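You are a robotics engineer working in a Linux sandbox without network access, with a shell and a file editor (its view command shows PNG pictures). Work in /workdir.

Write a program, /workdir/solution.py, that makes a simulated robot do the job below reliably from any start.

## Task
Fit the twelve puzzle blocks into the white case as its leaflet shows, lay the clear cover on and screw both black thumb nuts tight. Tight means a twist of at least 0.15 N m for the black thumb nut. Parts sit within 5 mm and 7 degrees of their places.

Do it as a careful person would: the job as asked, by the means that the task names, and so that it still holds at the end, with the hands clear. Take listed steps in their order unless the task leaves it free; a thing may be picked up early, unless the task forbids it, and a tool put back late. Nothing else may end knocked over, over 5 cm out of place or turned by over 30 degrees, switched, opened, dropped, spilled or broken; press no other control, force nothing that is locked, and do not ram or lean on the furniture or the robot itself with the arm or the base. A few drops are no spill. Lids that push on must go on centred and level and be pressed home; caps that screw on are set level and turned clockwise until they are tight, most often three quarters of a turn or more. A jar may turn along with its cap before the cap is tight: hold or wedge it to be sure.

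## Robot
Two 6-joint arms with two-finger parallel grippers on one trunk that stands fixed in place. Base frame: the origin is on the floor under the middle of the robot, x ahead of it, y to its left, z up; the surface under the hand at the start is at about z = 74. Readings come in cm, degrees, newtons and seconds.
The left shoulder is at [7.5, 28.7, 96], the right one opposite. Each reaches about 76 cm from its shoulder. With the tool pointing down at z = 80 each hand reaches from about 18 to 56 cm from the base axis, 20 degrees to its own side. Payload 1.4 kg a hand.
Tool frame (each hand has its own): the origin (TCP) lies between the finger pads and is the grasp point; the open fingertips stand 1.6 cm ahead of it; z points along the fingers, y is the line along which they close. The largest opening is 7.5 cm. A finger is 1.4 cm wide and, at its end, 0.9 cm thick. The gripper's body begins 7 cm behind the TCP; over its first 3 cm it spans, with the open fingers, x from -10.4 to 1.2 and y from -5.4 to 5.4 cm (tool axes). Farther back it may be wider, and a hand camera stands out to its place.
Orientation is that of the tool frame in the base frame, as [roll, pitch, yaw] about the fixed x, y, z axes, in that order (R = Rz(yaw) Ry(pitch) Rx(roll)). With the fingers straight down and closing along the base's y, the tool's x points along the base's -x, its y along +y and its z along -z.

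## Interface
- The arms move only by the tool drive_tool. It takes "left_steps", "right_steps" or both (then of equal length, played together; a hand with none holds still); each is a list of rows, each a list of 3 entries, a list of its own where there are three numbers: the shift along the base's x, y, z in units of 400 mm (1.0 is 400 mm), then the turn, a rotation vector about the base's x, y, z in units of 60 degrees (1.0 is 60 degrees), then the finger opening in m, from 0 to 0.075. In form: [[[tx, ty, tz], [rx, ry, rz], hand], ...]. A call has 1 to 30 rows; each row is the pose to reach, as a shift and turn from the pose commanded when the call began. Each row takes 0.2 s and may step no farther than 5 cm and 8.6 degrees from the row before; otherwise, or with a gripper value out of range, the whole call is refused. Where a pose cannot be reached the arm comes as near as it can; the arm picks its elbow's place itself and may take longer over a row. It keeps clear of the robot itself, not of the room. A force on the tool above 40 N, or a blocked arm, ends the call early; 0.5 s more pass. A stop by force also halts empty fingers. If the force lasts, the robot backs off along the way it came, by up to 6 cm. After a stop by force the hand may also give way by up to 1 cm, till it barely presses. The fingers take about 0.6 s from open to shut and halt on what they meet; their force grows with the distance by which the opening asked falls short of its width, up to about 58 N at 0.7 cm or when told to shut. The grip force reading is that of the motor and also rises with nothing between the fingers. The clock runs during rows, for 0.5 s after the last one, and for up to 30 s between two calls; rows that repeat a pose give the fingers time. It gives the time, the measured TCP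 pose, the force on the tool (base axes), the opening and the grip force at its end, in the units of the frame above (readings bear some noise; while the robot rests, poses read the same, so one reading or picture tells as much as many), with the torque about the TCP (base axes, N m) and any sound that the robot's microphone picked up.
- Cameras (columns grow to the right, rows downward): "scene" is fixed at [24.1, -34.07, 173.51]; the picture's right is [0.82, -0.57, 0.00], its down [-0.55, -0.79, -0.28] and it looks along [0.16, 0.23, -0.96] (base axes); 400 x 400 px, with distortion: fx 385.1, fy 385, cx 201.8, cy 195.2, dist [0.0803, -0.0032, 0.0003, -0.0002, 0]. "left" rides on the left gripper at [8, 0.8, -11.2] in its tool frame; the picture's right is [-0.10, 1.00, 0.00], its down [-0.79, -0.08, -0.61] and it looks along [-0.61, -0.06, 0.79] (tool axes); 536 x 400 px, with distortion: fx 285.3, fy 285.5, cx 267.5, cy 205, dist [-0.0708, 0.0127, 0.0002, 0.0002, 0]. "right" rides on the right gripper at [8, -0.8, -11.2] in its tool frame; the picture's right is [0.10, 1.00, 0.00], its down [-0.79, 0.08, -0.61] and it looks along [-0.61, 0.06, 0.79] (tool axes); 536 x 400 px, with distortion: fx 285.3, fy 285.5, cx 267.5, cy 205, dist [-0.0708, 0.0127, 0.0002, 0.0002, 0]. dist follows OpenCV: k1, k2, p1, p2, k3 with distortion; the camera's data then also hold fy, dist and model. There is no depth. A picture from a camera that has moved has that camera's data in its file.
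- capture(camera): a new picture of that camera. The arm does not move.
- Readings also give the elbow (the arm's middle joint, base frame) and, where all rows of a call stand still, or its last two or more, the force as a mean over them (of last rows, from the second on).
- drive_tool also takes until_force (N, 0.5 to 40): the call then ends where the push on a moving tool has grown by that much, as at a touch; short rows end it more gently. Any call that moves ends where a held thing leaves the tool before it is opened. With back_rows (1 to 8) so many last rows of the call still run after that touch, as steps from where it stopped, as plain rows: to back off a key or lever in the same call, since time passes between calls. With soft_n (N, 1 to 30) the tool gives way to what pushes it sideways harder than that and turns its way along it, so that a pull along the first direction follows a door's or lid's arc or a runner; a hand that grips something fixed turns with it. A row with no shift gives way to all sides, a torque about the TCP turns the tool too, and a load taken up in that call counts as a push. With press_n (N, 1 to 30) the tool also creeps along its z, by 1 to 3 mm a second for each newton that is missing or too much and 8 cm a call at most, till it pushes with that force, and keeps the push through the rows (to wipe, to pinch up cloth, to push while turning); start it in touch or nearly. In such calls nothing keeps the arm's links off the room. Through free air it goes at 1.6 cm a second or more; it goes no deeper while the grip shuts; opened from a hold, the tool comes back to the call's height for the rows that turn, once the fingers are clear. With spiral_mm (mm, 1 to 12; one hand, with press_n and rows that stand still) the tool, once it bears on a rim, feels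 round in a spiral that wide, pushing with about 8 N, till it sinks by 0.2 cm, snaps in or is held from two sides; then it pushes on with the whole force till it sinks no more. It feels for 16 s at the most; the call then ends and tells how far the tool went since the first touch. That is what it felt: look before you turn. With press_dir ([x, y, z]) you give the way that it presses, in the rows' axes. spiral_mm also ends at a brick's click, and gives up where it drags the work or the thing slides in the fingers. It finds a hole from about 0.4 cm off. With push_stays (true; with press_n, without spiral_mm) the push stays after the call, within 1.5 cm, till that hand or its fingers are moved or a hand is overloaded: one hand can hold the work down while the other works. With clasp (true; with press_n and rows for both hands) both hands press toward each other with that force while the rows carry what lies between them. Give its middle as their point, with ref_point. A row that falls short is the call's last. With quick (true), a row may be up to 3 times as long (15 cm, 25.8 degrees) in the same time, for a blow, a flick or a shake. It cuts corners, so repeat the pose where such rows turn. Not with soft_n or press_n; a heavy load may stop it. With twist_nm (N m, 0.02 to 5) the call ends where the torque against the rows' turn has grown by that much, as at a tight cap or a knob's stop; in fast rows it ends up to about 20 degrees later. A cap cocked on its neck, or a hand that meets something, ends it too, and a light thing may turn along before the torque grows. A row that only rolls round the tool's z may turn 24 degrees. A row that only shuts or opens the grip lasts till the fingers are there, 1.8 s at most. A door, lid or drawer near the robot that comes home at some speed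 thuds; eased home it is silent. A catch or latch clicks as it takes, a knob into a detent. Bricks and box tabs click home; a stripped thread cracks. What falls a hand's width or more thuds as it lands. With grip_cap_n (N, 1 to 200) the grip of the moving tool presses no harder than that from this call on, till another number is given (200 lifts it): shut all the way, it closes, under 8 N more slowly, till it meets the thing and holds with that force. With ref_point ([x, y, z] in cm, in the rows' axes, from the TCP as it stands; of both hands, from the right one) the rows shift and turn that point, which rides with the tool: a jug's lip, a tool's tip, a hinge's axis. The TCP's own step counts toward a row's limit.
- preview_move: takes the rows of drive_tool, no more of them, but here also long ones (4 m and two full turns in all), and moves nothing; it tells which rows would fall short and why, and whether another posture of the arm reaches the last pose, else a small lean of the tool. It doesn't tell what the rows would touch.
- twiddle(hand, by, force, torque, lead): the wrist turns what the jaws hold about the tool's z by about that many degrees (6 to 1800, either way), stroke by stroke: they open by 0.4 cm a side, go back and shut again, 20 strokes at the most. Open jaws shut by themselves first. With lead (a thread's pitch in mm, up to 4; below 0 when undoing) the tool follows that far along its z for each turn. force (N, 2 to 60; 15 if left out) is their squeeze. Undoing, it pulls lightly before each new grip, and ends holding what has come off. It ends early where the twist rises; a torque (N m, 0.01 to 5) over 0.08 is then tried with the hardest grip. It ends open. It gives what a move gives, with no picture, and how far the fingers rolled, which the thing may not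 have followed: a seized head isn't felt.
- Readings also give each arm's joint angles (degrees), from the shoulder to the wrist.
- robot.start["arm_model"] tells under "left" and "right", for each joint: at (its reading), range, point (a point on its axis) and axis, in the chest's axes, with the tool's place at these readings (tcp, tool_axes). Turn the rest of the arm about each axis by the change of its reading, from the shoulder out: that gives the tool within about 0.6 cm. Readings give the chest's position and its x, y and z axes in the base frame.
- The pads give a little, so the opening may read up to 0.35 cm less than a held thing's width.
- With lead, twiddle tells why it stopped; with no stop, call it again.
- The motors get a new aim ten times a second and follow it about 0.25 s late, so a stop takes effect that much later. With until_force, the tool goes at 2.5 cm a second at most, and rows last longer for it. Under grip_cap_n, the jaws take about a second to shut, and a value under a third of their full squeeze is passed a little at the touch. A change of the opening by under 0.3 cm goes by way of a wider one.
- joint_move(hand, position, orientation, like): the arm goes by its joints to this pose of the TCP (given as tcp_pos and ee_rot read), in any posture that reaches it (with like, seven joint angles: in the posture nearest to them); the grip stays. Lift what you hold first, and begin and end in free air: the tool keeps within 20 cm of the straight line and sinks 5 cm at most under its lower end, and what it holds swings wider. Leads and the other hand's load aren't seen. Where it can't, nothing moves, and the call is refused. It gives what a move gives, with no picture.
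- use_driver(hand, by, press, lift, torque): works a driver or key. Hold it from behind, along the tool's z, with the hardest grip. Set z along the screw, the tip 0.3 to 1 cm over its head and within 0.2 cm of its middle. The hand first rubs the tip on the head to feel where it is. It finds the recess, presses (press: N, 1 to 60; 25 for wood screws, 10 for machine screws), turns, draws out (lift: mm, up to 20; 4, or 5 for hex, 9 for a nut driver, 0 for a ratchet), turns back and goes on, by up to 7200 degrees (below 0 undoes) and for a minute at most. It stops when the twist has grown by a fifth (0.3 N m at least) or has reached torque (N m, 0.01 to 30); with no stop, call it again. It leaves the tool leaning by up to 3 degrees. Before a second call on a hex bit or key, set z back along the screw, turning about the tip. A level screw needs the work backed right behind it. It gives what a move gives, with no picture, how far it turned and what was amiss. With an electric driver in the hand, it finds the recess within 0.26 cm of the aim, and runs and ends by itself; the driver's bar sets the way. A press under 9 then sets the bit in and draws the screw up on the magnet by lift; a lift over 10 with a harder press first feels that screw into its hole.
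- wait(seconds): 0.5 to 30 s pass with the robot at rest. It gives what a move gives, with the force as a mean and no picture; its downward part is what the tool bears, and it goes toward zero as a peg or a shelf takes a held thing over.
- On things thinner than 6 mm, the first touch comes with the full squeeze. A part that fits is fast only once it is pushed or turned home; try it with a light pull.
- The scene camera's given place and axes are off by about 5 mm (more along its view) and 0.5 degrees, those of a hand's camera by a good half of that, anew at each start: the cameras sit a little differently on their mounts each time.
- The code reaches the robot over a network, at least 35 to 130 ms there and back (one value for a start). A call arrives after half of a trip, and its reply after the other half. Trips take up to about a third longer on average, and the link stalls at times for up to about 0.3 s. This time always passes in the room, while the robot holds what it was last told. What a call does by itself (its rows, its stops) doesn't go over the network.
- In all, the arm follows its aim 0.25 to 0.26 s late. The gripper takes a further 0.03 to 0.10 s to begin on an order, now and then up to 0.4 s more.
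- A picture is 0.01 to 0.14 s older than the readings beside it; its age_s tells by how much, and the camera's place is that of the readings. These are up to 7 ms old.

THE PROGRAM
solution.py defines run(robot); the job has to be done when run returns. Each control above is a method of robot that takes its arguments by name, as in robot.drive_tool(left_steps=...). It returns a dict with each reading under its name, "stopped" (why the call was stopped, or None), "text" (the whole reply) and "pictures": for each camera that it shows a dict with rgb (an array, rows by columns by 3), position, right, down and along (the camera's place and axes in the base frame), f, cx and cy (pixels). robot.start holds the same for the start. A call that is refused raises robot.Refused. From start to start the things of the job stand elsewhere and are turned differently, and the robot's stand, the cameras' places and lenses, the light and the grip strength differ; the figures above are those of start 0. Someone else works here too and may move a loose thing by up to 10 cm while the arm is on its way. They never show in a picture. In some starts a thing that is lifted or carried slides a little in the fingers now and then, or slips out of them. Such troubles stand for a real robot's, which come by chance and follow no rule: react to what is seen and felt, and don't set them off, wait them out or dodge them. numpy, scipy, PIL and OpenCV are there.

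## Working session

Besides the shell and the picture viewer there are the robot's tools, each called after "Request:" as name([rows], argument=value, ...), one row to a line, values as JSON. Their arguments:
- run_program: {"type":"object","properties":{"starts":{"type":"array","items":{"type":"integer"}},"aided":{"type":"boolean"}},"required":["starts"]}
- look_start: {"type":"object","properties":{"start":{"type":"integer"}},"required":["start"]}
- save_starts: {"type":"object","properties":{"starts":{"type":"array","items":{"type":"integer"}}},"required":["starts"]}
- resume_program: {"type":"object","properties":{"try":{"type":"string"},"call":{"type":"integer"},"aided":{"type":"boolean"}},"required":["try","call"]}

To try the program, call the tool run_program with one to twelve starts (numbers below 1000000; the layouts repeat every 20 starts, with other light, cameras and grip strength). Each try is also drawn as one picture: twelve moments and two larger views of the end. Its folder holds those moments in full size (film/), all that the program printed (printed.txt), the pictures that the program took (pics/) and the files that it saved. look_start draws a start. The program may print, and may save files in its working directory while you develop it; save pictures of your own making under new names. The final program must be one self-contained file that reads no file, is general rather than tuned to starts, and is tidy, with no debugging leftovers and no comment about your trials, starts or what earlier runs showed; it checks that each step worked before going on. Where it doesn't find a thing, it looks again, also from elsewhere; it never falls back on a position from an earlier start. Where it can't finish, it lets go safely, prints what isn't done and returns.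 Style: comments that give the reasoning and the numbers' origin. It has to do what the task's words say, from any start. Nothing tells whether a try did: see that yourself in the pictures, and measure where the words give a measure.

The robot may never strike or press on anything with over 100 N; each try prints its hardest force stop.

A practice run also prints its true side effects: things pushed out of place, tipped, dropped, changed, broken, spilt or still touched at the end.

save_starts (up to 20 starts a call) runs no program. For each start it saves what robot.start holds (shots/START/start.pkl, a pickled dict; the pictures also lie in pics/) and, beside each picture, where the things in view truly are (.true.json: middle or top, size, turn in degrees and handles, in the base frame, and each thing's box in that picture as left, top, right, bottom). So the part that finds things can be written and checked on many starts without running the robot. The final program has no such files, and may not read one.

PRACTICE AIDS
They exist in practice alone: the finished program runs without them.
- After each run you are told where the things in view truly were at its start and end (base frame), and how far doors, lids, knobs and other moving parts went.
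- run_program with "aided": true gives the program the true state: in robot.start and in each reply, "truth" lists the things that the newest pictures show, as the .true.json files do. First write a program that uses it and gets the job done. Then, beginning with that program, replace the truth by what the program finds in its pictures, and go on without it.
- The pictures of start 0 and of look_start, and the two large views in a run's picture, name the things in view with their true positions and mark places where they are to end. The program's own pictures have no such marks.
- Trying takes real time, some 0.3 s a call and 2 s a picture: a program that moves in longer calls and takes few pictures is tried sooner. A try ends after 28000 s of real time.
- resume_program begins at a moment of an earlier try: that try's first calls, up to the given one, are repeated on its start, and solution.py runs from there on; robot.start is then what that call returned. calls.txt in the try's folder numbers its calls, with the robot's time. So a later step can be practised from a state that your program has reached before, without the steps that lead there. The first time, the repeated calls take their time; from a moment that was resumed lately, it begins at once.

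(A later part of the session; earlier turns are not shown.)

```bash
cd /workdir; cat s/g_job.py
```

```text
# --------------------------------------------------------------------------- looking and handling

# First looks of the left arm (x, y, z, yaw, tilt, opening); the right one mirrors them. They are
# high and near enough to clear the leaflet and the rack wherever those stand, and they vary all
# joints, which shows up the errors of each.
FIRST_LOOKS = [(24, 22, 97, 0, 0, 7.5), (26, 6, 97, -15, 0, 1.5), (39, 2, 94, 50, 0, 7.5),
               (41, 22, 95, 10, 0, 1.5), (38, 19, 93, -85, 12, 7.5), (41, 10, 91, -10, 18, 4.0)]
FINGERTIPS = np.array([[0, -1.5, TIP], [0, 1.5, TIP]])


class Worker:
    """The skills that do not depend on what is being built. One arm works while the other waits."""

    def __init__(self, robot):
        self.arms = [Arm(robot, 'left'), Arm(robot, 'right')]
        self.world = World(self.arms)
        self.case, self.things = self.world.case, self.world.things
        self.active = self.grasp = self.attempt = None
        self.failed = []        # (thing, arm, grasp) that led to trouble
        self.pokes = collections.defaultdict(list)              # by block: the ways that were tried
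        self.sides = itertools.cycle((0, 30, -30, 15, -15))     # so that no search repeats the last

    @property
    def load(self):
        return next((thing for thing in self.things.values() if thing.holder), None)

    def travel(self, arm, goal, opening=None):
        """Goes to a tool pose through free air, drawing up and back as far as need be."""
        if self.active is not arm:
            self.park()
        self.active, arm.lead = arm, USUAL_LEAD
        opening = arm.aimed_opening if opening is None else opening
        path = Obstacles(self.world, arm).route(arm, goal, max(opening, arm.opening), self.load)
        if path is None:
            raise Trouble('there is no free way for the %s arm' % arm.side)
        arm.follow(path, opening)

    def park(self):
        if self.active:
            self.travel(self.active, parking(self.active, self.world.bench))
        self.active = None

    def look(self, arm):
        view = arm.picture()
        view.hide_hand()
        self.world.observe(view)
        return view

    def survey(self):
        """Finds the errors of the arms and cameras, and what lies where."""
        views, turn = [], next(self.sides) / 3
        for arm in self.arms:
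            arm.slide(parking(arm, None), 3)
        for arm, side in zip(self.arms, (1, -1)):
            own = []
            for x, y, z, yaw, tilt, opening in FIRST_LOOKS:
                arm.swing(tool_at(x, side * y, z, side * (yaw + turn), tilt), opening)
                own.append(arm.picture())
            arm.swing(parking(arm, None))
            arm.adapt_to(own)
            views.append(own)
        views = [view for pair in zip(*views) for view in pair]
        self.world.take_survey(views)
        if self.case.local is None:
            raise Exhausted('the case was not found')
        self.world.leaflet, self.world.bench = find_bench(views, self.case.local)
        for arm in self.arms:
            arm.swing(parking(arm, self.world.bench))
        return True

    def find(self, thing):
        """Looks over the bench, from where the thing was last, till it is found."""
        spots = apply(self.world.bench, grid((7, -8, -24), (29, -29, 14, -14, 0), [0]).reshape(-1, 3))
        spots = [spot for spot in spots if self.world.within_bench(spot)]
        if thing.local is not None:
            last = thing.local[:3, 3]
            spots = [last] * 3 + sorted(spots, key=lambda spot: np.linalg.norm(spot - last))
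        for n, spot in enumerate(2 * spots):
            # What three looks have not shown where it was may well have toppled there.
            gone = n == 3 and not thing.sure and thing.local is not None
            if thing.fallen or gone and thing is not self.case:
                self.examine(thing)
            if thing.sure:
                return
            self.look_at(spot, next(self.sides))
        if not thing.sure:
            raise Exhausted('the %s was not found' % thing.name)

    def examine(self, thing):
        """Finds out how a thing lies that may have fallen. That takes pictures from several sides."""
        sights = []
        for side in next(self.sides) / 3 + np.array([0, 45, -45]):
            view = self.look_at(thing.local[:3, 3], side)
            sights += [Fit(self.world, view).sight_of(thing)] if view else []
        found = self.world.search_fallen(thing, sights)
        thing.sure, thing.fallen = found is not None, False
        if thing.sure:
            thing.in_case = self.world.near_case(found[:3, 3], 0)
            flat = lean(found) < 8 and found[2, 3] < TABLE + 0.35
            self.world.reset(thing, level(*found[:2, 3], TABLE, heading(found)) if flat else found,
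                             0.15, 3, flat)

    def look_at(self, spot, side):
        """Takes a picture, from about that side, with a spot just clear of the shut fingers."""
        shape, leaflet = self.world.fixtures()[0]
        turns = sorted((0, 15, -15, 30, -30, 50, -50), key=lambda turn: abs(turn - side))
        for arm in sorted(self.arms, key=lambda arm: np.linalg.norm(spot - SHOULDERS[arm.side])):
            obstacles = Obstacles(self.world, arm)
            azimuth = bearing(spot - SHOULDERS[arm.side])
            for away, turn, tilt in itertools.product((25, 33), turns, (5, 18, 30)):
                R = tool_at(0, 0, 0, azimuth + turn, tilt)[:3, :3]
                eye = spot - away * R @ ry(-20) @ UP
                tool = pose(R, eye - R @ arm.mount[:3, 3])
                hidden = cast([(shape, shifted(leaflet, -eye))], (spot - eye)[None])[0][0] < 1
                if not hidden and strain(arm, tool, 14) < 2 \
                        and obstacles.clearance(arm, arm.joints_for(tool), tool, 0) > 1.9:
                    self.travel(arm, tool, 0.3)
                    return self.look(arm)
        return None

    def line_up(self, arm, target, points, within, check):
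        """Lands till some points on the tool are near enough to where they would be at target()."""
        for attempt in range(5):
            arm.land(target())
            self.look(arm)
            check()
            note('lined', 10 * (arm.pose - target())[:3, 3], 'miss %.2f' % (10 * arm.miss(target(), points())))
            if arm.miss(target(), points()) < within * 1.25 ** attempt:
                return
        raise Trouble('the %s hand could not be lined up' % arm.side)

    def come_down_on(self, arm, thing, hold, depth, opening):
        """Brings the tool to a pose in a thing's frame at which the fingers go that deep down it."""
        def above(height):
            return shifted(thing.local @ hold, height * UP)

        def check():
            if not thing.sure or distance(thing.local, planned) > 1 \
                    or angle_between(thing.local, planned) > 10 and not thing.shape.is_round:
                raise Trouble('the %s is not where it was' % thing.name)

        planned = thing.local
        self.travel(arm, above(depth + 3.7), opening)
        self.look(arm)
        check()
        self.line_up(arm, lambda: above(depth + 0.7), lambda: FINGERTIPS, 0.14, check)
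        arm.lower(above(0))
        note('down', 10 * (arm.pose - above(0))[:3, 3])

    def drag(self, arm, thing, tool, way):
        hold = inverse(thing.local) @ tool
        self.come_down_on(arm, thing, hold, 0.7, 0)
        arm.lower(shifted(thing.local @ hold, way), 0.3)
        note('dragged', 10 * (arm.pose - shifted(thing.local @ hold, way))[:3, 3], arm.force)
        self.world.let_fall(thing, shifted(thing.local, way))
        arm.slide(shifted(arm.pose, 4 * UP), 0.7)
        self.look(arm)

    def pick(self, arm, thing, grasp):
        self.grasp, self.attempt = grasp, (thing, arm, grasp)
        self.come_down_on(arm, thing, grasp.tool, grasp.depth, grasp.opening)
        goal = thing.local @ grasp.tool
        # Friction now and then leaves the hand up to 5 mm high, which is most of its bite.
        if (arm.pose - goal)[2, 3] > 0.2:
            arm.lead = arm.lead - np.r_[min((arm.pose - goal)[2, 3], 0.5) * UP, 0, 0, 0]
            arm.lower(goal)
            note('lower', 10 * (arm.pose - goal)[:3, 3])
        if (arm.pose - goal)[2, 3] > 0.5:
            thing.fallen = True
            raise Trouble('the fingers did not get down round the %s' % thing.name)
        lying = inverse(arm.pose) @ thing.local
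        arm.grip(0)
        note('gripped %.2f' % arm.opening)
        if not grasp.holds(arm.opening):
            thing.fallen = True
            raise Trouble('the %s was not gripped' % thing.name)
        # The pads centre the thing between them and square it up.
        local = pose(grasp.tool[:3, :3].T, lying[:3, 3])
        local[1, 3] = inverse(grasp.tool)[1, 3]
        thing.holder, rise = arm, 2.8 + 1.5 * thing.in_case
        thing.in_case = False
        self.world.reset(thing, local, 0.08, 1, flat=False)
        arm.slide(shifted(arm.pose, rise * UP), 0.7)
        self.look(arm)

    def let_go(self, arm, askew=False):
        """Opens no more than it takes, so the fingers touch no neighbour, and rises."""
        arm.grip(min(self.grasp.release, arm.opening + 0.8))
        if askew:
            arm.slide(drawn_back(arm.pose), 0.4)
        arm.slide(shifted(arm.pose, 3.8 * UP), 0.7)
        self.look(arm)

    def set_down(self, arm, thing, spot):
        def above(height):
            return shifted(leaving(thing, spot), height * UP)

        self.travel(arm, above(2.5))
        self.look(arm)
        arm.land(above(1))
        arm.lower(above(-0.05))
        left, thing.holder = thing.pose, None
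        if lean(left) > 15:
            self.world.let_fall(thing, left)
        else:
            self.world.reset(thing, level(*left[:2, 3], TABLE, heading(left)), 0.2, 2)
        self.let_go(arm, thing.fallen)

    def fetch(self, thing, goals):
        """Picks a thing up in a way that suits one of its goals in the case; gives arm and goal."""
        for _ in range(7):
            self.find(self.case)
            self.find(thing)
            if thing.toppled:
                self.right(thing)
                continue
            move = Planner(self.world, thing, self.failed).next_move(
                [self.case.local @ goal for goal in goals])
            if move is None:
                self.bring_within_reach(thing)
                continue
            arm, grasp, target, final = move
            goal = inverse(self.case.local) @ target
            note('MOVE', thing.name, arm.side, 'w %.1f yaw %d tilt %d' % (grasp.width, grasp.yaw, grasp.tilt), None if final else target[:2, 3])
            self.pick(arm, thing, grasp)
            if final:
                return arm, goal
            self.set_down(arm, thing, target)
        raise Exhausted('the %s could not be brought into a hold that suits its place' % thing.name)

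    def right(self, block):
        """Turns a toppled block a quarter turn toward upright."""
        planner = Planner(self.world, block, self.failed)
        hold = planner.any_hold(block.local)
        note('RIGHT', block.name, round(lean(block.local)), hold and (hold[0].side, hold[1].tilt))
        if hold is None:
            return self.bring_within_reach(block)
        arm, grasp = hold
        self.pick(arm, block, grasp)
        return self.set_down(arm, block, planner.resting_place(arm))

    def bring_within_reach(self, wanted):
        """Drags a thing that cannot be gripped where it lies, or else clears what is in the way."""
        move = Planner(self.world, wanted).any_drag()
        if move:
            note('MOVE', wanted.name, move[0].side, 'w 0 yaw %d tilt %d' % (bearing(-move[2]), round(180 - lean(move[1]))), 'drag', move[2])
            return self.drag(move[0], wanted, *move[1:])
        others = [thing for thing in self.world.known() if thing not in (wanted, self.case)
                  and not thing.in_case and distance(thing.local, wanted.local) < 25]
        others.sort(key=lambda thing: distance(thing.local, wanted.local))
        # It may take more than one; the nearest of the fewest that would do goes first.
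        for gone in [[thing] for thing in others] + [others[:n] for n in range(2, len(others) + 1)]:
            freed = Planner(self.world, wanted, without=gone)
            if freed.any_hold(wanted.local) or freed.any_drag():
                for thing in gone:
                    planner = Planner(self.world, thing, self.failed)
                    hold = planner.any_hold(thing.local)
                    if hold:
                        arm, grasp = hold
                        note('MOVE', thing.name, arm.side, 'w %.1f yaw %d tilt %d' % (grasp.width, grasp.yaw, grasp.tilt), 'aside')
                        self.pick(arm, thing, grasp)
                        return self.set_down(arm, thing, planner.resting_place(arm, wanted))
        wanted.fallen = True
        raise Trouble('the %s is out of reach' % wanted.name)

    def poke(self, block, start, way):
        """Pushes a block with the shut fingertips: from a point in the case's frame, by a shift in it.

        False if there is no room for that, or if it has been tried often enough.
        """
        def tool(hold, shift):
            return self.case.local @ shifted(hold, start + shift)

        # The fingers push with their flat front or with a side; their back is sloped.
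        holds = {(turn, tilt): pose(R, -R @ [0, 0, TIP]) for turn in (180, 90, -90) for tilt in (0, 12, 22)
                 for R in [tool_at(0, 0, 0, bearing(way) + turn, tilt)[:3, :3]]}
        tried = self.pokes[block]

        def guess(arm, angles):
            return (angles[1] / 12) ** 2 + 2 * tried.count((arm, angles))

        def cost(arm, angles):
            first, last = tool(holds[angles], 0), tool(holds[angles], way * [1, 1, 0])
            room = min(Obstacles(self.world, arm, without).clearance(arm, backward(arm.side, T), T, 0)
                       for without, T in (([], first), ([block], last)))
            cramped = 10 * max(0, 0.3 - room) if room > 0.1 else np.inf
            return guess(arm, angles) + strain(arm, first) + cramped

        _, best = cheapest(list(itertools.product(self.arms, holds)), guess, cost)
        if best is None or len(tried) == 4:
            return False
        tried.append(best)
        arm, (turn, tilt) = best
        hold = holds[turn, tilt]
        note('POKE', arm.side, start, way)
        # Going by where pushed blocks end up, the fingers' sides reach 1.5 mm farther than their front.
        way = way - 0.15 * (turn != 180) * unit(way) * [1, 1, 0]
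        self.travel(arm, tool(hold, 3.5 * UP), 0)
        self.look(arm)
        self.line_up(arm, lambda: tool(hold, 1.5 * UP), lambda: FINGERTIPS / 3, 0.1, lambda: None)
        arm.lower(tool(hold, 0))
        arm.lower(tool(hold, way), 0.1)
        # Friction leaves the hand short, so it aims farther. That is undone before it rises, or a
        # finger that has caught on a neighbour would spring on.
        lead = arm.lead
        for _ in range(3 if way[:2].any() else 0):
            short = (tool(hold, way) - arm.pose)[:3, 3] @ self.case.local[:3, :3] @ unit(way)
            note('short %.2f' % (10 * short))
            if short < 0.04:
                break
            arm.lead = arm.lead + np.r_[self.case.local[:3, :3] @ unit(way) * 0.8 * short, 0, 0, 0]
            arm.lower(tool(hold, way), 0.1)
        arm.lead = lead
        arm.lower(tool(hold, 0.3 * UP))
        arm.slide(shifted(arm.pose, 3.5 * UP), 0.7)
        self.look(arm)
        return True

    def recover(self):
        """After trouble, gets back to empty hands in free air."""
        arm, thing = self.active, self.load
        if arm is None:
            return
        if thing and not self.grasp.holds(arm.opening):
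            self.world.let_fall(thing, thing.pose)
        if not self.load and arm.aimed_opening < arm.opening - 0.3:
            arm.grip(arm.opening + 0.8)
        if arm.pose[2, 3] < TABLE + 6:
            arm.slide(shifted(arm.pose, 3.5 * UP), 0.7)
        self.look(arm)
        if self.load:
            self.set_down(arm, thing, Planner(self.world, thing).resting_place(arm))
            # Edges hardly show a shift along a long thing, so it is looked at afresh.
            thing.fallen = True

    def withdraw(self):
        """Ends with empty hands, drawn back. What has no better place is let down where it is."""
        for _ in range(3):
            try:
                self.recover()
                self.park()
                return
            except Trouble as trouble:
                print('Withdrawing is held up, as %s.' % trouble)
            arm, thing = self.active, self.load
            if thing:
                with contextlib.suppress(Trouble):
                    on_bench = shifted(arm.pose, (TABLE - thing.pose[2, 3]) * UP)
                    arm.follow(arm.line_to(on_bench, 0.4), until_force=10)
                thing.local, thing.holder = thing.pose, None
            with contextlib.suppress(Trouble):
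                arm.grip(arm.opening + 1)
                arm.slide(shifted(arm.pose, 4 * UP), 0.7)
```

```bash
cd /workdir; cat s/f_plan.py
```

```text
# ------------------------------------------------------------------------------------ planning

def hand_points(opening):
    """Points over the hand in the tool frame, each with the room that it needs round it.

    The fingers are taken 1.4 cm wide and 0.7 cm thick at least, which is what they feel like.
    From 1 cm above the tip, their sloping backs catch on things 1.1 cm sooner than it looks.
    """
    points = []
    for z in TIP, 1.25, 0.9, 0.55, 0.1, -0.4, -1, -2, -3, -4, -5, -6:
        back, thickness = (np.interp(-z, -FINGER[:, 0], FINGER[:, i]) for i in (1, 3))
        back = min(back - 1.2 * (z < 0.6), -0.7)
        for x in np.linspace(back, 0.7, 7 if -1 < z < 0.6 else 4):
            points += [[x, s * (opening / 2 + y), z, 0.15 * max(0, -z - 1)]
                       for s in (-1, 1) for y in (0, max(thickness, 0.7))]
    palm = grid(np.linspace(-10.4, 1.2, 5), np.linspace(-5.4, 5.4, 5), [-7, -10], [0.7])
    # The camera's housing was felt out against the bench; it is given 0.8 cm more.
    camera = [[8.5, -1.5, -12.3, 2.5], [8.5, 1.5, -12.3, 2.5], [4, 0, -13, 3]]
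    motor = [[-4.4, 0, -13, 5.5], [-4.4, 0, -17, 5.5]]
    return np.vstack([points, palm.reshape(-1, 4), camera, motor])


HAND_SHUT = hand_points(0)
HAND_GROWTH = hand_points(1) - HAND_SHUT


PARKED_HAND = Shape(BLACK, [[[-11, -6, -30], [11, 6, 2]]])
# The robot keeps its hands off its own trunk: mostly behind x = 9, and never ahead of x = 16.
TRUNK = Shape(WHITE, [[[-20, -40, 0], [9, 40, 22]]])


def parking(arm, bench):
    """Out of the other arm's way. The rack leaves less room on the left than there is on the right."""
    y = -38 if arm.side == 'right' else 24 if bench is None else np.clip(bench[1, 3] + 35, 24, 42)
    return pose(rz(bearing([22, y] - SHOULDERS[arm.side][:2])) @ DOWN, (22, y, 97))


class Obstacles:
    """Everything that an arm has to keep clear of, but for some things."""

    def __init__(self, world, arm, without=()):
        other = world.arms[arm is world.arms[0]]
        self.bodies = world.fixtures() + world.solids(without) + [
            (PARKED_HAND, parking(other, world.bench)), (TRUNK, level(0, 0, TABLE))]
        self.inverses = [inverse(T) for _, T in self.bodies]
        self.middles = np.array([T[:3, 3] for _, T in self.bodies])
        self.radii = np.array([shape.radius + np.abs([shape.low[2], shape.high[2]]).max()
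                               for shape, _ in self.bodies])

    def room(self, points, needed=0, most=2.0):
        """The least distance from some points to any obstacle, up to most."""
        needed = np.broadcast_to(needed, len(points))
        near = np.linalg.norm(points[:, None] - self.middles, axis=2) - needed[:, None] \
            < self.radii + most
        for i in np.nonzero(near.any(0))[0]:
            local = apply(self.inverses[i], points[near[:, i]])
            most = min(most, (self.bodies[i][0].distances(local) - needed[near[:, i]]).min())
        return most

    def clearance(self, arm, q, tool, opening, load=None):
        """Room left round an arm in a pose. A load is a set of points in the tool frame."""
        hand = HAND_SHUT + opening * HAND_GROWTH
        elbow, pitch, yaw = joint_points(arm.side, q + arm.errors[:6])
        points = np.vstack([apply(tool, hand[:, :3]), np.linspace(elbow, pitch, 5), yaw])
        needed = np.r_[hand[:, 3], [5.0] * 6]
        if load is not None:
            points, needed = np.vstack([points, apply(tool, load)]), np.r_[needed, np.zeros(len(load))]
        return min(self.room(points, needed), (points[:, 2] - needed).min() - TABLE)

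    def lowest(self, arm, tool, opening):
        """How far above a tool pose the fingers have to stay, to open without touching anything."""
        q, height = backward(arm.side, tool), 0
        while height < 3:
            lack = 0.08 - self.clearance(arm, q, shifted(tool, height * UP), opening)
            if lack < 0.005:
                break
            height += max(lack, 0.1)
        return height

    def route(self, arm, goal, opening, load):
        """Joint readings for a way to a tool pose that keeps 1.5 cm of room, or None.

        Ways are grown from both ends till they meet: first up, then back, and then at random.
        """
        points = None if load is None else apply(load.local, surface_points(load.shape))
        ends = [(arm.q, arm.pose), (arm.joints_for(goal), goal)]
        # Near either end the room can be no more than it is there.
        rooms = [self.clearance(arm, q, T, opening, points) - 0.15 for q, T in ends]

        def free(q):
            T = arm.true_pose(q, arm.errors)
            needed = min(1.5, *(room + 0.1 * distance(T, end) for room, (_, end) in zip(rooms, ends)))
            return self.clearance(arm, q, T, opening, points) >= needed

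        def passable(a, b):
            checks = np.linspace(a, b, 2 * len(joint_line(arm.side, a, b)))[1:]
            return all(map(free, [*checks[3::5], *checks]))

        def straightened(corners):
            path = []
            while len(corners) > 1:
                k = next((k for k in range(len(corners) - 1, 1, -1) if passable(corners[0], corners[k])), 1)
                path += joint_line(arm.side, corners[0], corners[k])
                corners = corners[k:]
            return path

        if joint_margin(ends[1][0]) < 1 or rooms[1] < -0.4:
            return None
        if passable(arm.q, ends[1][0]):
            return joint_line(arm.side, arm.q, ends[1][0])
        trees, random = [[[q]] for q, _ in ends], np.random.default_rng(int(abs(arm.q.sum()) * 1e3))
        for k in range(800):
            tree, other = trees[k % 2], trees[1 - k % 2]
            way = tree[-1 if k < 10 else random.integers(len(tree))]
            T = arm.true_pose(way[-1], arm.errors)
            back = unit((SHOULDERS[arm.side] - T[:3, 3]) * [1, 1, 0])
            step = np.r_[2.5 * UP if k < 4 else 5 * back if k < 10 else 2 * back + UP, 0, 0, 0]
            q = arm.joints_for(nudged(T, step + (k >= 10) * random.normal(0, [3, 3, 2, 0.1, 0.1, 0.4])))
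            if joint_margin(q) > 2 and passable(way[-1], q):
                tree.append(way + [q])
                for rest in sorted(other, key=lambda rest: np.linalg.norm(rest[-1] - q))[:3]:
                    if passable(q, rest[-1]):
                        return straightened((tree[-1] + rest[::-1])[::-1 if k % 2 else 1])
        return None


class Grasp:
    """A way to hold a thing: the tool's pose in the thing's frame, and the width between the pads."""

    def __init__(self, shape, middle, width, yaw, tilt, depth, cost):
        R = rz(yaw) @ ry(-tilt) @ DOWN
        # The pads are to meet the thing round that middle, with their lowest corner at that depth.
        corner = R @ [0.57 * np.sign(tilt), 0, TIP]
        sideways = (R @ [-0.15, 0, TIP - 0.3])[:2]
        self.tool = pose(R, [*(middle - sideways), shape.high[2] - depth - corner[2]])
        self.width, self.yaw, self.tilt, self.depth = width, yaw, tilt, depth
        self.cost = cost + (tilt / 25) ** 2
        self.opening, self.release = min(width + 1.4, 7.5), width + 0.5

    def holds(self, opening):
        """The pads give, so the opening reads up to 0.35 cm under the width."""
        return self.width - 0.6 < opening < self.width + 0.3

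    def clears(self, block):
        return all(block.distances(apply(self.tool, (HAND_SHUT + w * HAND_GROWTH)[:, :3])).min() > 0.12
                   for w in (self.width + 0.3, self.opening))


TILTS = (0, 12, -12, -24, 22, 32, 42, 52)       # leaning the fingers outward adds 20 cm of reach


def bite(tilt):
    """How deep the fingers go down a block: little, as they cannot follow it into a full case."""
    return np.clip(0.7 + (abs(tilt) - 12) / 60, 0.7, 1.2)


def block_grasps(block):
    """Grasps across every straight run of cells."""
    for yaw in 0, 90, 180, 270:
        turn = rz(yaw)[:2, :2]
        cells = np.round(block.cells @ turn, 2)         # x along the pads, y from pad to pad
        runs = set()
        for x, y in cells:
            line = set(cells[cells[:, 0] == x, 1])
            low = high = y
            while round(low - CELL, 2) in line:
                low = round(low - CELL, 2)
            while round(high + CELL, 2) in line:
                high = round(high + CELL, 2)
            runs.add((x, low, high))
        for x, low, high in sorted(runs):
            width = high - low + CELL - 0.1
            for shift, tilt in itertools.product((0, -0.3, 0.3), TILTS if width < 7 else ()):
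                off_centre = abs(x + shift - cells[:, 0].mean())
                yield Grasp(block, turn @ [x + shift, (low + high) / 2], width, yaw, tilt, bite(tilt),
                            0.25 * off_centre ** 2 + abs(shift) + 0.3 * (width > 6))


@functools.cache
def grasps_for(shape):
    if isinstance(shape, Block):
        return [grasp for grasp in block_grasps(shape) if grasp.clears(shape)]
    if shape is NUT:
        # Far out, beside the leaflet, only some 10 degrees of headings are both free and in reach.
        return [Grasp(NUT, np.zeros(2), NUT_WIDTH, yaw, tilt, 0.9, 0)
                for tilt in TILTS for yaw in range(0, 360, 5 if tilt > 40 else 15)]
    return [Grasp(COVER, np.zeros(2), 4.4 if yaw % 180 else 1.4, yaw, tilt, 1.4, 0)
            for yaw in (0, 90, 180, 270) for tilt in TILTS]


def righting_grasps(block, T):
    """Grasps by which the hand can swing a toppled block a quarter turn toward upright."""
    if lean(T) > 125:
        # Overturned, it is taken from its underside, with the hand leaning well over.
        grasps = [copy.copy(grasp) for grasp in grasps_for(block) if not -20 < grasp.tilt < 40]
        for grasp in grasps:
            grasp.tool = pose(np.diag([1, 1, -1]), BLOCK_HEIGHT * UP) @ grasp.tool @ np.diag([1, -1, 1, 1])
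        return grasps
    # On a side, it is taken across its thickness, down to the middle of a highest cell.
    along = unit(np.cross(T[2, :3], UP))
    standing = np.c_[along, -UP, np.cross(UP, along)]
    cells = np.c_[block.cells, np.full(5, BLOCK_HEIGHT / 2)]
    heights, grasps = cells @ standing[:, 2], []
    for cell, yaw, tilt in itertools.product(cells[heights > heights.max() - 0.4], (0, 180), TILTS):
        off_centre = abs((cell - cells.mean(0)) @ along)
        grasp = Grasp(block, np.zeros(2), BLOCK_HEIGHT, yaw, tilt, 1.1, off_centre / 4)
        grasp.tool = pose(standing, cell - 0.9 * standing[:, 2]) @ grasp.tool
        grasps.append(grasp)
    return grasps


def joint_strain(q):
    """What speaks against a posture. A nearly straight elbow has no reach left to correct with."""
    if joint_margin(q) < 3 or q[2] < 29:
        return np.inf
    return (max(0, 20 - joint_margin(q)) / 12) ** 2 + (max(0, 43 - q[2]) / 6) ** 2


def strain(arm, tool, rearmost=16.7):
    """What speaks against working at a tool pose and above it; infinite if it is out of reach."""
    rear = (apply(tool, HAND_SHUT[:, :3])[:, 0] - HAND_SHUT[:, 3]).min()
    return (max(joint_strain(arm.joints_for(shifted(tool, up * UP))) for up in (0, 4.5))
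            + max(0, rearmost - rear) ** 2)


def least_strain(arm, tool):
    """A quick guess at the strain that errs on the low side."""
    return joint_strain(arm.joints_for(tool))


def cheapest(options, guess, cost, limit=np.inf):
    """The least cost under a limit and its option, or (limit, None). Guesses must be low."""
    best = None
    for bound, option in sorted(((guess(*option), option) for option in options), key=lambda pair: pair[0]):
        if bound >= limit:
            break
        found = cost(*option)
        if found < limit:
            limit, best = found, option
    return limit, best


def leaving(thing, spot, room=0.1):
    """The tool's pose for leaving a held thing at a spot on the bench.

    One that was taken askew is levelled only as far as the hand stays off the bench. It then falls flat.
    """
    tool, hand = spot @ inverse(thing.local), HAND_SHUT + (thing.holder.opening + 0.8) * HAND_GROWTH
    lowest = np.vstack([apply(thing.local, thing.shape.corners), hand[hand[:, 2] > 0, :3]])
    hand[:, 3] += np.where(hand[:, 2] < -6.5, room, 0.1)
    while (apply(tool, hand[:, :3])[:, 2] - hand[:, 3]).min() < TABLE and lean(tool) < 170:
        tool = nudged(tool, np.r_[0, 0, 0, 0.03 * unit(np.cross(UP, tool[:3, 2]))])
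        tool = shifted(tool, (TABLE + 0.15 - apply(tool, lowest)[:, 2].min()) * UP)
    return tool


def drawn_back(tool):
    """Clear of a thing that rests on the lower finger, with too little rise to tip it back up."""
    return shifted(tool, tool[:3, 2] * [-3, -3, -1])


class Planner:
    """Chooses the arm and the grasp for a thing, and a stop on the bench if one grasp will not do."""

    def __init__(self, world, thing, failed=(), without=()):
        self.world, self.thing, self.failed = world, thing, failed
        self.obstacles = {arm: Obstacles(world, arm, [thing, *without]) for arm in world.arms}
        grasps = righting_grasps(thing.shape, thing.pose) if thing.toppled else grasps_for(thing.shape)
        self.holds = list(itertools.product(world.arms, grasps))

    @staticmethod
    def guess(arm, grasp, T):
        return grasp.cost / 2 + least_strain(arm, T @ grasp.tool)

    def on_bench(self, arm, grasp, T):
        """Cost of taking or leaving the thing at a pose."""
        tool = T @ grasp.tool
        room = self.obstacles[arm].clearance(arm, backward(arm.side, tool), tool, grasp.opening)
        if room < 0.2:
            return np.inf
        return (grasp.cost / 2 + strain(arm, tool) + (max(0, 0.7 - room) / 0.4) ** 2
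                + self.distrust(arm, grasp))

    def distrust(self, arm, grasp):
        """Holds like those that led to trouble are tried last."""
        return sum(0.7 + 0.7 * (other.tilt == grasp.tilt) + (other is grasp)
                   for thing, hand, other in self.failed
                   if thing is self.thing and hand is arm and other.yaw == grasp.yaw)

    def in_case(self, arm, grasp, T):
        """Cost of leaving the thing at a pose. The less it has to drop, the better."""
        tool = T @ grasp.tool
        height = self.obstacles[arm].lowest(arm, tool, grasp.release)
        if height > 1.25:
            return np.inf
        # A leaning hand sees the case at a flat angle.
        return grasp.cost / 2 + strain(arm, tool) + 1.5 * height ** 2 + (max(grasp.tilt, 0) / 18) ** 2

    def few_best(self, poses, cost):
        """(cost, arm, grasp) of the ten best holds that differ in arm, heading or tilt."""
        groups = {}
        for (arm, grasp), T in itertools.product(self.holds, poses):
            groups.setdefault((arm, grasp.yaw, grasp.tilt), []).append((arm, grasp, T))
        best = []
        for group in sorted(groups.values(), key=lambda group: group[0][1].tilt ** 2):
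            found, option = cheapest(group, self.guess, cost, best[9][0] if len(best) > 9 else np.inf)
            if option:
                best = sorted(best + [(found, *option[:2])], key=lambda entry: entry[0])[:10]
        return best

    def room_at(self, T):
        """Room round the thing if it lay at a pose."""
        return self.obstacles[self.world.arms[0]].room(apply(T, footprint(self.thing.shape) + 0.6 * UP))

    def stops(self):
        """Free poses on the front part of the bench."""
        spots = grid(np.arange(-28, -6, 3), np.arange(-28, 29, 3.5), [0]).reshape(-1, 3)
        poses = [level(*spot, yaw) for spot in apply(self.world.bench, spots) for yaw in range(0, 360, 30)]
        return [T for T in poses if self.room_at(T) > 1]

    def next_move(self, goals):
        """(arm, grasp, where to, whether that is a goal), or None if the thing cannot be taken."""
        here = self.thing.local
        least, move = cheapest(
            [(*hold, goal) for hold in self.holds for goal in goals],
            lambda arm, grasp, T: self.guess(arm, grasp, here) + self.guess(arm, grasp, T),
            lambda arm, grasp, T: self.on_bench(arm, grasp, here) + self.in_case(arm, grasp, T))
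        if least < 3.5:
            return *move, True
        first, second = self.few_best([here], self.on_bench), self.few_best(goals, self.in_case)

        def via(T, cost):
            legs = [cheapest(holds, lambda known, arm, grasp: known + self.guess(arm, grasp, T),
                             lambda known, arm, grasp: known + cost(arm, grasp, T))
                    for holds in (first, second)]
            # The first leg needs no precision, so it counts for less. Where no second leg is to
            # be had, a stop near the case is still a step forward.
            return (2 + 0.5 * legs[0][0] + min(legs[1][0], 50 + distance(T, goals[0]))
                    + distance(T, here) / 100), legs[0][1]

        _, stop = cheapest([(T,) for T in self.stops()], lambda T: via(T, self.guess)[0],
                           lambda T: via(T, self.on_bench)[0] - 0.3, least)
        if stop:
            return *via(stop[0], self.on_bench)[1][1:], stop[0], False
        return move and (*move, True)

    def any_hold(self, T):
        """(arm, grasp) to take the thing with if it lay at a pose, or None."""
        return cheapest(self.holds, lambda *hold: self.guess(*hold, T),
                        lambda *hold: self.on_bench(*hold, T))[1]

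    def any_drag(self):
        """(arm, tool pose, shift) to draw a block along with the shut fingertips, or None.

        They bear on the far edge of a cell: any nearer, and the bench's friction would tip it over.
        """
        block, here = self.thing.shape, self.thing.local
        if not isinstance(block, Block) or self.thing.in_case:
            return None
        cells, options = apply(here, np.c_[block.cells, np.full(5, BLOCK_HEIGHT - 0.7)]), []
        for arm, turn, tilt, length, cell in itertools.product(
                self.world.arms, (0, 15, -15, 30, -30, 60, -60, 90, -90), (12, 32, 40, 44, 48, 52),
                (3.5, 7), cells):
            yaw = bearing(cell - SHOULDERS[arm.side]) + turn
            R, ahead = tool_at(0, 0, 0, yaw, tilt)[:3, :3], rz(yaw)[:, 0]
            options.append((arm, pose(R, cell + 1.1 * ahead - R @ [0.57, 0, TIP]), -length * ahead))

        def guess(arm, tool, way):
            off_centre = (tool[:3, 3] - cells.mean(0)) @ tool[:3, 1]
            return (least_strain(arm, tool) + off_centre ** 2 / 2 + ((180 - lean(tool)) / 35) ** 2
                    + 5 / np.linalg.norm(way))

        def cost(arm, tool, way):
            end = shifted(here, way)
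            for share in 1, 0.5, 0:
                T = shifted(tool, share * way)
                if (self.obstacles[arm].clearance(arm, backward(arm.side, T), T, 0) < 0.15
                        or share and self.room_at(shifted(here, share * way)) < 0.2):
                    return np.inf
            if end[0, 3] < self.world.bench[0, 3] - 30:
                return np.inf
            # Where no one drag is enough, the one that brings it nearest is a step forward.
            hold = self.any_hold(end)
            return (guess(arm, tool, way) + strain(arm, tool) / 2 + strain(arm, shifted(tool, way)) / 2
                    + (min(self.on_bench(*hold, end), 10) / 2 if hold else
                       np.linalg.norm(end[:3, 3] - SHOULDERS[arm.side])))

        return cheapest(options, guess, cost)[1]

    def resting_place(self, arm, shun=None):
        """A free pose on the bench for the thing as an arm is holding it, away from another thing."""
        thing, origin = self.thing, level(0, 0, TABLE)
        # A hand that lies low finds more places if it stays above the height of the other blocks.
        holds = [inverse(origin) @ leaving(thing, origin, room) for room in (0.1, BLOCK_HEIGHT + 0.4)]

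        def guess(tool):
            return (least_strain(arm, tool) + distance(tool, arm.pose) / 20
                    + angle_between(tool, arm.pose) / 120 + lean(tool @ thing.local) / 5)

        def cost(tool):
            room = min(self.obstacles[arm].clearance(arm, backward(arm.side, T), T, arm.opening + 0.8)
                       for T in (tool, drawn_back(tool), shifted(tool, 3.8 * UP)))
            if room < -0.1:
                return np.inf
            return guess(tool) + strain(arm, drawn_back(tool)) + 3 * max(0, 0.5 - room) ** 0.5

        _, best = cheapest([(T @ hold,) for T in self.stops() for hold in holds
                            if not shun or distance(T, shun.local) > 22], guess, cost)
        if best is None:
            raise Trouble('there is no place to put down the %s' % thing.name)
        return best[0] @ thing.local

    def strokes(self):
        """The arm, the grasp and the falling headings, 8 degrees apart, for turning a nut."""
        options = []
        for arm, tilt in itertools.product(self.world.arms, (0, 8, 16)):
            grasp = Grasp(NUT, np.zeros(2), NUT_WIDTH, 0, tilt, 0.8, 0)
            middle = self.thing.local[:3, 3]
            yaws = bearing(middle - SHOULDERS[arm.side]) + np.arange(96, -97, -8)
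            costs = np.array([self.on_bench(arm, grasp, level(*middle, yaw)) for yaw in yaws])
            for n, first in itertools.product((21, 16, 11, 8), range(len(yaws))):
                if first + n <= len(yaws):
                    options.append((costs[first:first + n].max() + 42 / n + tilt / 10,
                                    arm, grasp, yaws[first:first + n]))
        cost, *best = min(options, key=lambda option: option[0])
        if cost == np.inf:
            raise Trouble('the %s cannot be turned where it is' % self.thing.name)
        return best
```

```bash
cd /workdir; cat s/e_arm.py s/h_job.py
```

```text
# ---------------------------------------------------------------------------------------- arms

# Friction holds a joint up to 0.4 degrees off its aim and lets go with a jump, so small corrections
# only hunt. But a landing repeats to about 0.5 mm if all joints come from the same side, and if it
# comes down at 2 mm a row; it then ends 3.3 mm high. All this was measured in free air.
WIND_UP = np.array([0.5, -1, -1.5, 1, 0.7, 0.7])
USUAL_LEAD = np.array([0, 0, -0.33, 0, 0, 0])


class Trouble(Exception):
    """A step did not work out as planned. Its weight is how many of the step's tries that uses up."""
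    weight = 1


class Stopped(Trouble):
    """The robot ended a move early. That may have been a knock, which is not to be repeated often."""
    weight = 4


class Exhausted(Trouble):
    """A long search or a long series of tries was in vain."""
    weight = 8


class Arm:
    """One arm: its readings, what it was last told, and how far the readings are from the truth."""

    # Spread of the errors: each joint's zero, the sag of the links under their weight, the pose of
    # the shoulder and of the gripper, and last what these miss in the present posture.
    SPREAD = np.r_[[3.0] * 6, [0.7] * 4, [0.3] * 3, [0.007] * 3, [0.25] * 3, [0.005] * 3,
                   [0.06] * 3, [0.002] * 3]

    def __init__(self, robot, side):
        self.robot, self.side = robot, side
        self.errors = np.zeros(len(self.SPREAD))
        self.slot = self.bench_blueness = None
        self.read(robot.start)
        self.q_seen, self.commanded, self.lead = self.q, self.read_pose, USUAL_LEAD
        self.aimed_opening = float(np.clip(self.opening, 0, 7.5))
        camera = read_camera(robot.capture(camera=side)['pictures'][side])
        self.mount = self.told_mount = inverse(self.read_pose) @ camera

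    def read(self, reply):
        roll, pitch, yaw = reply[self.side + '_ee_rot']
        self.read_pose = pose(rz(yaw) @ ry(pitch) @ rx(roll), reply[self.side + '_tcp_pos'])
        self.q = backward(self.side, self.read_pose)
        self.opening = reply[self.side + '_grip_width']
        note_force = self.force = np.array(reply[self.side + '_ft_force'])
        note_moment = self.moment = np.array(reply[self.side + '_moment'])

    def adapt_to(self, views):
        """Finds how the camera sits on the hand, and how the bench looks in its colour cast."""
        self.mount = fit_mount(views, self.told_mount)
        bench = grid(np.arange(33, 53), np.arange(-26, 27), [TABLE])[:, :, 0]
        samples = []
        for view in views:
            view.hide_hand()
            camera = self.true_pose(view.q, self.errors) @ self.mount
            pixels = view.project(apply(inverse(camera), bench))
            samples.append(sample(view.blueness(), pixels)[view.labels_at(pixels) == BENCH])
        # The case, the cover and the leaflet are all bluer than the bench.
        self.bench_blueness = np.percentile(np.concatenate(samples), 30)

    @staticmethod
    def joint_errors(q, errors):
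        upper, fore, wrist = np.sin(link_angles(q))
        return errors[:6] + [0, errors[6] * upper + errors[7] * fore, errors[8] * fore,
                             errors[9] * wrist, 0, 0]

    def mountings(self, errors):
        """The errors of the chain's foot and of its end, as poses to multiply it with."""
        shoulder = pose(np.eye(3), SHOULDERS[self.side])
        return nudged(shoulder, errors[10:16]) @ inverse(shoulder), nudged(np.eye(4), errors[16:22])

    def true_pose(self, q, errors):
        foot, end = self.mountings(errors)
        return nudged(foot @ forward(self.side, q + self.joint_errors(q, errors)) @ end, errors[22:])

    @property
    def pose(self):
        return self.true_pose(self.q, self.errors)

    def joints_for(self, T):
        """The joint readings at which the tool is truly at T."""
        foot, end = self.mountings(self.errors)
        true = backward(self.side, inverse(foot) @ nudged(T, -self.errors[22:]) @ inverse(end))
        return true - self.joint_errors(true - self.errors[:6], self.errors)

    def picture(self):
        return View(self.robot.capture(camera=self.side)['pictures'][self.side], self)

    @property
    def aim(self):
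        return backward(self.side, self.commanded)

    def play(self, aims, opening=None, **options):
        """Commands a list of joint angles, a row each."""
        if min(map(joint_margin, aims)) < min(0, joint_margin(self.aim) - 0.1):
            raise Trouble('the %s arm does not reach that far' % self.side)
        if opening is not None:
            self.aimed_opening = float(np.clip(opening, 0, 7.5))
        poses = [self.commanded]
        for q in aims:
            start, twist = poses[-1], gap(poses[-1], forward(self.side, q))
            # A row may step 5 cm and 8.6 degrees at most.
            n = int(max(np.linalg.norm(twist[:3]) / 4.8, np.degrees(np.linalg.norm(twist[3:])) / 8.3)) + 1
            poses += [nudged(start, twist * (k + 1) / n) for k in range(n)]
        while len(poses) > 1:
            # A rotation vector tells the way round only for less than half a turn.
            turned = np.cumsum([angle_between(a, b) for a, b in zip(poses, poses[1:31])])
            steps = [gap(self.commanded, T) for T in poses[1:1 + np.sum(turned < 175)]]
            rows = [[(step[:3] / 40).tolist(), (np.degrees(step[3:]) / 60).tolist(),
                     self.aimed_opening / 100] for step in steps]
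            try:
                reply = self.robot.drive_tool(**{self.side + '_steps': rows}, **options)
            except self.robot.Refused as refusal:
                raise Trouble('a move was refused (%s)' % refusal) from refusal
            self.read(reply)
            poses = poses[len(rows):]
            self.commanded = poses[0]
            if reply['stopped'] or 'out of reach' in reply['text']:
                self.commanded = self.read_pose
                if reply['stopped']:
                    raise Stopped('the %s arm was stopped (%s)' % (self.side, reply['stopped']))
                raise Trouble('the %s arm fell short' % self.side)

    def follow(self, path, opening=None, **options):
        """Drives through joint angles, and rests at the last."""
        self.play([*path, path[-1]], opening, **options)

    def line_to(self, T, step=1.0, start=None):
        """Joint readings that take the tool to T along a straight line, step cm apart."""
        start = self.pose if start is None else start
        twist = gap(start, T)
        n = int(max(np.linalg.norm(twist[:3]), np.degrees(np.linalg.norm(twist[3:])) / 3) / step) + 1
        return [self.joints_for(nudged(start, twist * (k + 1) / n)) for k in range(n)]

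    def slide(self, T, step):
        self.follow(self.line_to(T, step))

    def swing(self, T, opening=None):
        self.follow(joint_line(self.side, self.q, self.joints_for(T)), opening)

    def land(self, T):
        """Comes down the last centimetre to a pose in free air, and learns from what it misses."""
        top = shifted(nudged(T, self.lead), UP)
        q = self.joints_for(top)
        self.follow([q + WIND_UP] * 3 + [q] + self.line_to(shifted(top, -UP), 0.2, top))
        self.lead = self.lead + 0.6 * gap(self.pose, T)

    def lower(self, T, step=0.2):
        """Goes on from a landing, with the joints kept as taut as they are."""
        self.follow(self.line_to(nudged(T, self.lead), step, self.true_pose(self.aim, self.errors)))

    def shake(self, radius):
        """Circles and twists about its aim, to free what has caught on an edge."""
        T = self.true_pose(self.aim, self.errors)
        self.follow([self.joints_for(nudged(T, size * radius * np.array(
            [np.cos(k), np.sin(k), 0, 0, 0, 0.1 * np.sin(0.6 * k)])))
            for k, size in enumerate(np.interp(range(20), (0, 3, 12, 19), (0.4, 1, 1, 0)))])

    def turn(self, path, twist):
        """Follows a path; True if it was ended by the twist growing that much."""
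        try:
            self.follow(path, twist_nm=twist)
        except Stopped as stop:
            if 'torque' in str(stop):
                return True
            raise
        return False

    def miss(self, T, points):
        """How far sideways some points on the tool are from where they would be at T."""
        return np.linalg.norm((apply(T, points) - apply(self.pose, points))[:, :2], axis=1).max()

    def grip(self, opening):
        self.play([self.aim], opening)


# ------------------------------------------------------------------------------------- the job

# A nut slips 6 mm onto its stud and then takes six turns of 1 mm. Once it bears on the cover, the
# twist grows by about 0.01 N m a degree, and a stop on twist comes up to 10 degrees late.
NUT_START = STUD_TOP - 0.6
TWIST = 0.25


class Job(Worker):
    def tool_for(self, thing, goal, height=0.0):
        """Where the tool has to be to hold a thing that high over a place in the case."""
        return shifted(self.case.local @ goal @ inverse(thing.local), height * UP)

    def in_case_frame(self, thing):
        return inverse(self.case.local) @ thing.pose

    def off_goal(self, thing, goals):
        """How far a thing's corners are from the nearest of its goals: (sideways, upward) at most."""
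        shape, T = COVER_PLATE if thing.shape is COVER else thing.shape, self.in_case_frame(thing)
        if shape.is_round:
            goals = [level(*goal[:3, 3], heading(T)) for goal in goals]
        return min((np.linalg.norm(offsets[:, :2], axis=1).max(), offsets[:, 2].max()) for goal in goals
                   for offsets in [apply(T, shape.corners) - apply(goal, shape.corners)])

    def put_in(self, thing, goals, rim, points, slack):
        """Fetches a thing and lowers it to one of its goals, as far as the fingers may go.

        It can first touch something at rim above the goal. Its points are what has to line up.
        """
        def check():
            if not (thing.sure and self.case.sure):
                raise Trouble('the %s or the case was lost from sight' % thing.name)

        arm, goal = self.fetch(thing, goals)
        for _ in range(2):
            self.travel(arm, self.tool_for(thing, goal, rim + 2))
            self.look(arm)
            check()
            self.line_up(arm, lambda: self.tool_for(thing, goal, rim + 0.35),
                         lambda: apply(thing.local, points), 0.07, check)
            lowest = Obstacles(self.world, arm).lowest(arm, self.tool_for(thing, goal), self.grasp.release)
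            if lowest > rim - 0.4:
                raise Trouble('the %s has slid too far in the fingers' % thing.name)
            arm.lower(self.tool_for(thing, goal, lowest - 0.1 * (lowest == 0)))
            for shake in 0.2, 0.35, 0:
                self.look(arm)
                note('in hand', thing.name, 'lowest %.1f' % (10 * lowest), self.twist_off(thing, goal), 'F', arm.force)
                if self.off_goal(thing, [goal])[1] < lowest + slack:
                    self.world.put_in_case(thing, goal[2, 3], 0.15, 2)
                    self.let_go(arm)
                    note('PLACED', thing.name, thing.sure, self.twist_off(thing, goal))
                    return
                if not shake or lean(self.in_case_frame(thing)) > 8:
                    break
                arm.shake(shake)
            arm.slide(shifted(arm.pose, (rim + 1.5 - lowest) * UP), 0.7)
            self.look(arm)
        raise Trouble('the %s did not go in' % thing.name)

    def persist(self, step):
        """Repeats a step till it reports that nothing is left to do, putting up with some trouble."""
        tries, troubled = 20, False
        while tries > 0:
            try:
                if troubled:
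                    self.recover()
                troubled = False
                if step():
                    return
                tries -= 1
            except Trouble as trouble:
                print('Held up, as %s.' % trouble)
                note('TROUBLE', trouble)
                self.failed += [self.attempt] if self.attempt else []
                self.pokes.clear()      # a block that is still askew may be what is in the way
                self.attempt, troubled, tries = None, True, tries - trouble.weight
        raise Trouble('a step kept failing')

    # ---- the blocks

    def bulges(self, block):
        """Where a block in the case stands out of its cells: (how far, its place, the way out)."""
        home = min(places_for(block.shape), key=lambda goal: self.off_goal(block, [goal]))
        T, found = self.in_case_frame(block), []
        for point, normal in block.shape.sides:
            there, normal = apply(home, point), home[:3, :3] @ normal
            found.append(((apply(T, point) - there) @ normal, there, normal))
        return sorted(found, key=lambda bulge: -bulge[0])

    def fit_block(self, block):
        """One step toward having a block in its place. True if it already is."""
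        goals = places_for(block.shape)
        self.find(block)
        aside, proud = self.off_goal(block, goals)
        if aside < 1.3 and proud < 0.25 and lean(block.local) < 30:
            if not block.flat:
                self.world.put_in_case(block, FLOOR, 0.07, 1, flat=True)
            # The next block's lead-in pushes aside what is up to 2 mm in its way.
            for bulge, there, out in self.bulges(block):
                # The fingers stay over the wall's top, unless that would tip a single row of cells.
                height = 1.1 if np.ptp(block.shape.cells @ out[:2]) > 1 else 0.5
                # The fingertips begin 7 mm off the block; their front is 6 mm from their middle.
                if bulge > 0.19 and self.poke(block, there + (bulge + 1.3) * out + height * UP,
                                              -(bulge + 0.72) * out):
                    return False
            if aside < 0.45:
                return True
        elif aside < 0.6 and proud < 1.2:
            T = self.in_case_frame(block)
            tops = apply(T, np.c_[block.shape.cells, np.full(5, BLOCK_HEIGHT)])
            if self.poke(block, tops[tops[:, 2].argmax()] + 0.6 * UP, -(proud + 1.8) * UP):
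                return False
        self.put_in(block, goals, BLOCK_HEIGHT, block.shape.corners, 0.35)
        return False

    def fit_blocks(self, blocks):
        """One step toward having the last block in as well. The others may have been pushed aside."""
        self.find(blocks[-1])
        # If it has fallen into the case, it hides others and has to be seen to first.
        return all(map(self.fit_block, blocks[::-1] if blocks[-1].in_case else blocks))

    # ---- the cover

    def lay_cover(self):
        cover, goals = self.world.cover, [level(0, 0, BOSS, yaw) for yaw in (0, 180)]
        self.find(cover)
        aside, proud = self.off_goal(cover, goals)
        if aside < 0.5 and proud < 0.6:
            return True
        self.put_in(cover, goals, STUD_TOP - BOSS, np.array([[STUD_X, 0, 0], [-STUD_X, 0, 0]]), 0.5)
        return False

    # ---- the nuts

    def nut_on(self, stud):
        return next((nut for nut in self.world.nuts if nut.sure and nut.in_case
                     and np.linalg.norm(self.in_case_frame(nut)[:2, 3] - [stud, 0]) < 0.3), None)

    def screw_nut(self, stud):
        for nut in self.world.nuts:
            self.find(nut)
        nut = self.nut_on(stud)
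        if nut:
            return self.tighten(nut, stud)
        nut = min((nut for nut in self.world.nuts if nut is not self.nut_on(-stud)),
                  key=lambda nut: nut.local[0, 3])
        self.put_in(nut, [level(stud, 0, NUT_START, yaw) for yaw in range(0, 360, 30)],
                    STUD_TOP - NUT_START, np.zeros((1, 3)), 0.3)
        return False

    def tighten(self, nut, stud):
        """Turns a nut clockwise, stroke by stroke, till two in a row are stopped by its twist."""
        arm, self.grasp, yaws = Planner(self.world, nut, self.failed).strokes()
        self.attempt = nut, arm, self.grasp

        def tool(yaw, hold, down=0.0):
            return level(*nut.local[:3, 3] - down * UP, yaw) @ hold

        def arc(yaws, hold, down=0.0):
            return [arm.joints_for(tool(yaw, hold, down)) for yaw in yaws]

        hold, lift, stopped, stops = self.grasp.tool, 0.0, False, 0
        note('TURN', arm.side, yaws[0], yaws[-1], self.grasp.tilt)
        self.travel(arm, tool(yaws[0], hold, -4.5), self.grasp.opening)
        self.look(arm)
        self.line_up(arm, lambda: tool(yaws[0], hold, -1.6), lambda: FINGERTIPS, 0.14, lambda: None)
        arm.lower(tool(yaws[0], hold))
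        for stroke in range(5000 // int(yaws[0] - yaws[-1]) + 4):
            self.look(arm)
            if self.nut_on(stud) is not nut:
                raise Trouble('the %s is not on its stud' % nut.name)
            height = self.in_case_frame(nut)[2, 3] - BOSS - PLATE
            if stops == 2:
                arm.slide(shifted(arm.pose, 4.5 * UP), 0.7)
                if height > 0.2:
                    raise Trouble('the %s has jammed above the cover' % nut.name)
                return True
            arm.grip(0)
            if not self.grasp.holds(arm.opening):
                raise Trouble('the %s was not gripped' % nut.name)
            # After pressing down, friction leaves the hand low, so it aims higher by as much. With
            # 3 mm lost the fingertips may drag on the cover, which feels just like a tight nut.
            low = (tool(yaws[0], hold) - arm.pose)[2, 3]
            lift = np.clip(lift + 0.7 * low, 0, 1)
            # The case is loose and would turn along at 0.2 N m. Aiming 2 cm too low presses it on
            # the bench with 11 N, and it then stands 0.4 N m. The first stroke only finds the thread.
            down = 2.0 if stroke else 0.5
            held = inverse(level(*nut.local[:3, 3], yaws[0])) @ arm.pose
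            held = pose(hold[:3, :3], held[:3, 3])
            arm.follow([arm.joints_for(tool(yaws[0], held, down * k / 3)) for k in (1, 2, 3)])
            turn = np.arange(yaws[0], yaws[0] - 60, -3)[1:] if stopped else yaws[1:]
            stopped = arm.turn(arc(turn, held, down), TWIST + 0.05 * stopped)
            stops = stops + (low < 0.3) if stopped else 0
            reached = yaws[0] + wrap(heading(arm.pose @ inverse(held)) - yaws[0] + 90) - 90
            note('stroke', stroke, 'height %.2f' % (10 * height), 'turned %.0f' % (yaws[0] - reached), stopped, 'low %.1f lift %.1f' % (10 * low, 10 * lift), 'M', arm.moment, 'F', arm.force)
            arm.follow(arc([reached], held))
            arm.grip(self.grasp.opening)
            self.world.disturb(self.case, 0.1, 1.5)
            self.world.screwed(nut, (yaws[0] - reached) / 3600)
            arm.follow(arc([yaw for yaw in yaws[::-1] if yaw > reached] or yaws[:1], hold, -lift))
        raise Trouble('the %s does not get tight' % nut.name)

    def take_stock(self):
        for thing in self.things.values():
            self.find(thing)
        return True

    def steps(self):
        """(what it does, the step) in the order of the leaflet."""
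        yield 'find the case', self.survey
        yield 'find all the parts', self.take_stock
        blocks = [self.things[letter] for letter in ORDER]
        for n, block in enumerate(blocks, 1):
            yield 'fit the ' + block.name, functools.partial(self.fit_blocks, blocks[:n])
        yield 'lay the cover on', self.lay_cover
        for stud, which in (STUD_X, 'first'), (-STUD_X, 'second'):
            yield 'screw the %s nut tight' % which, functools.partial(self.screw_nut, stud)


def run(robot):
    job = Job(robot)
    left = list(job.steps())
    try:
        while left:
            job.persist(left[0][1])
            left.pop(0)
            dump()
    except Trouble as trouble:
        print('Giving up, as %s. Not done: %s.' % (trouble, '; '.join(what for what, _ in left)))
    finally:
        job.withdraw()
```

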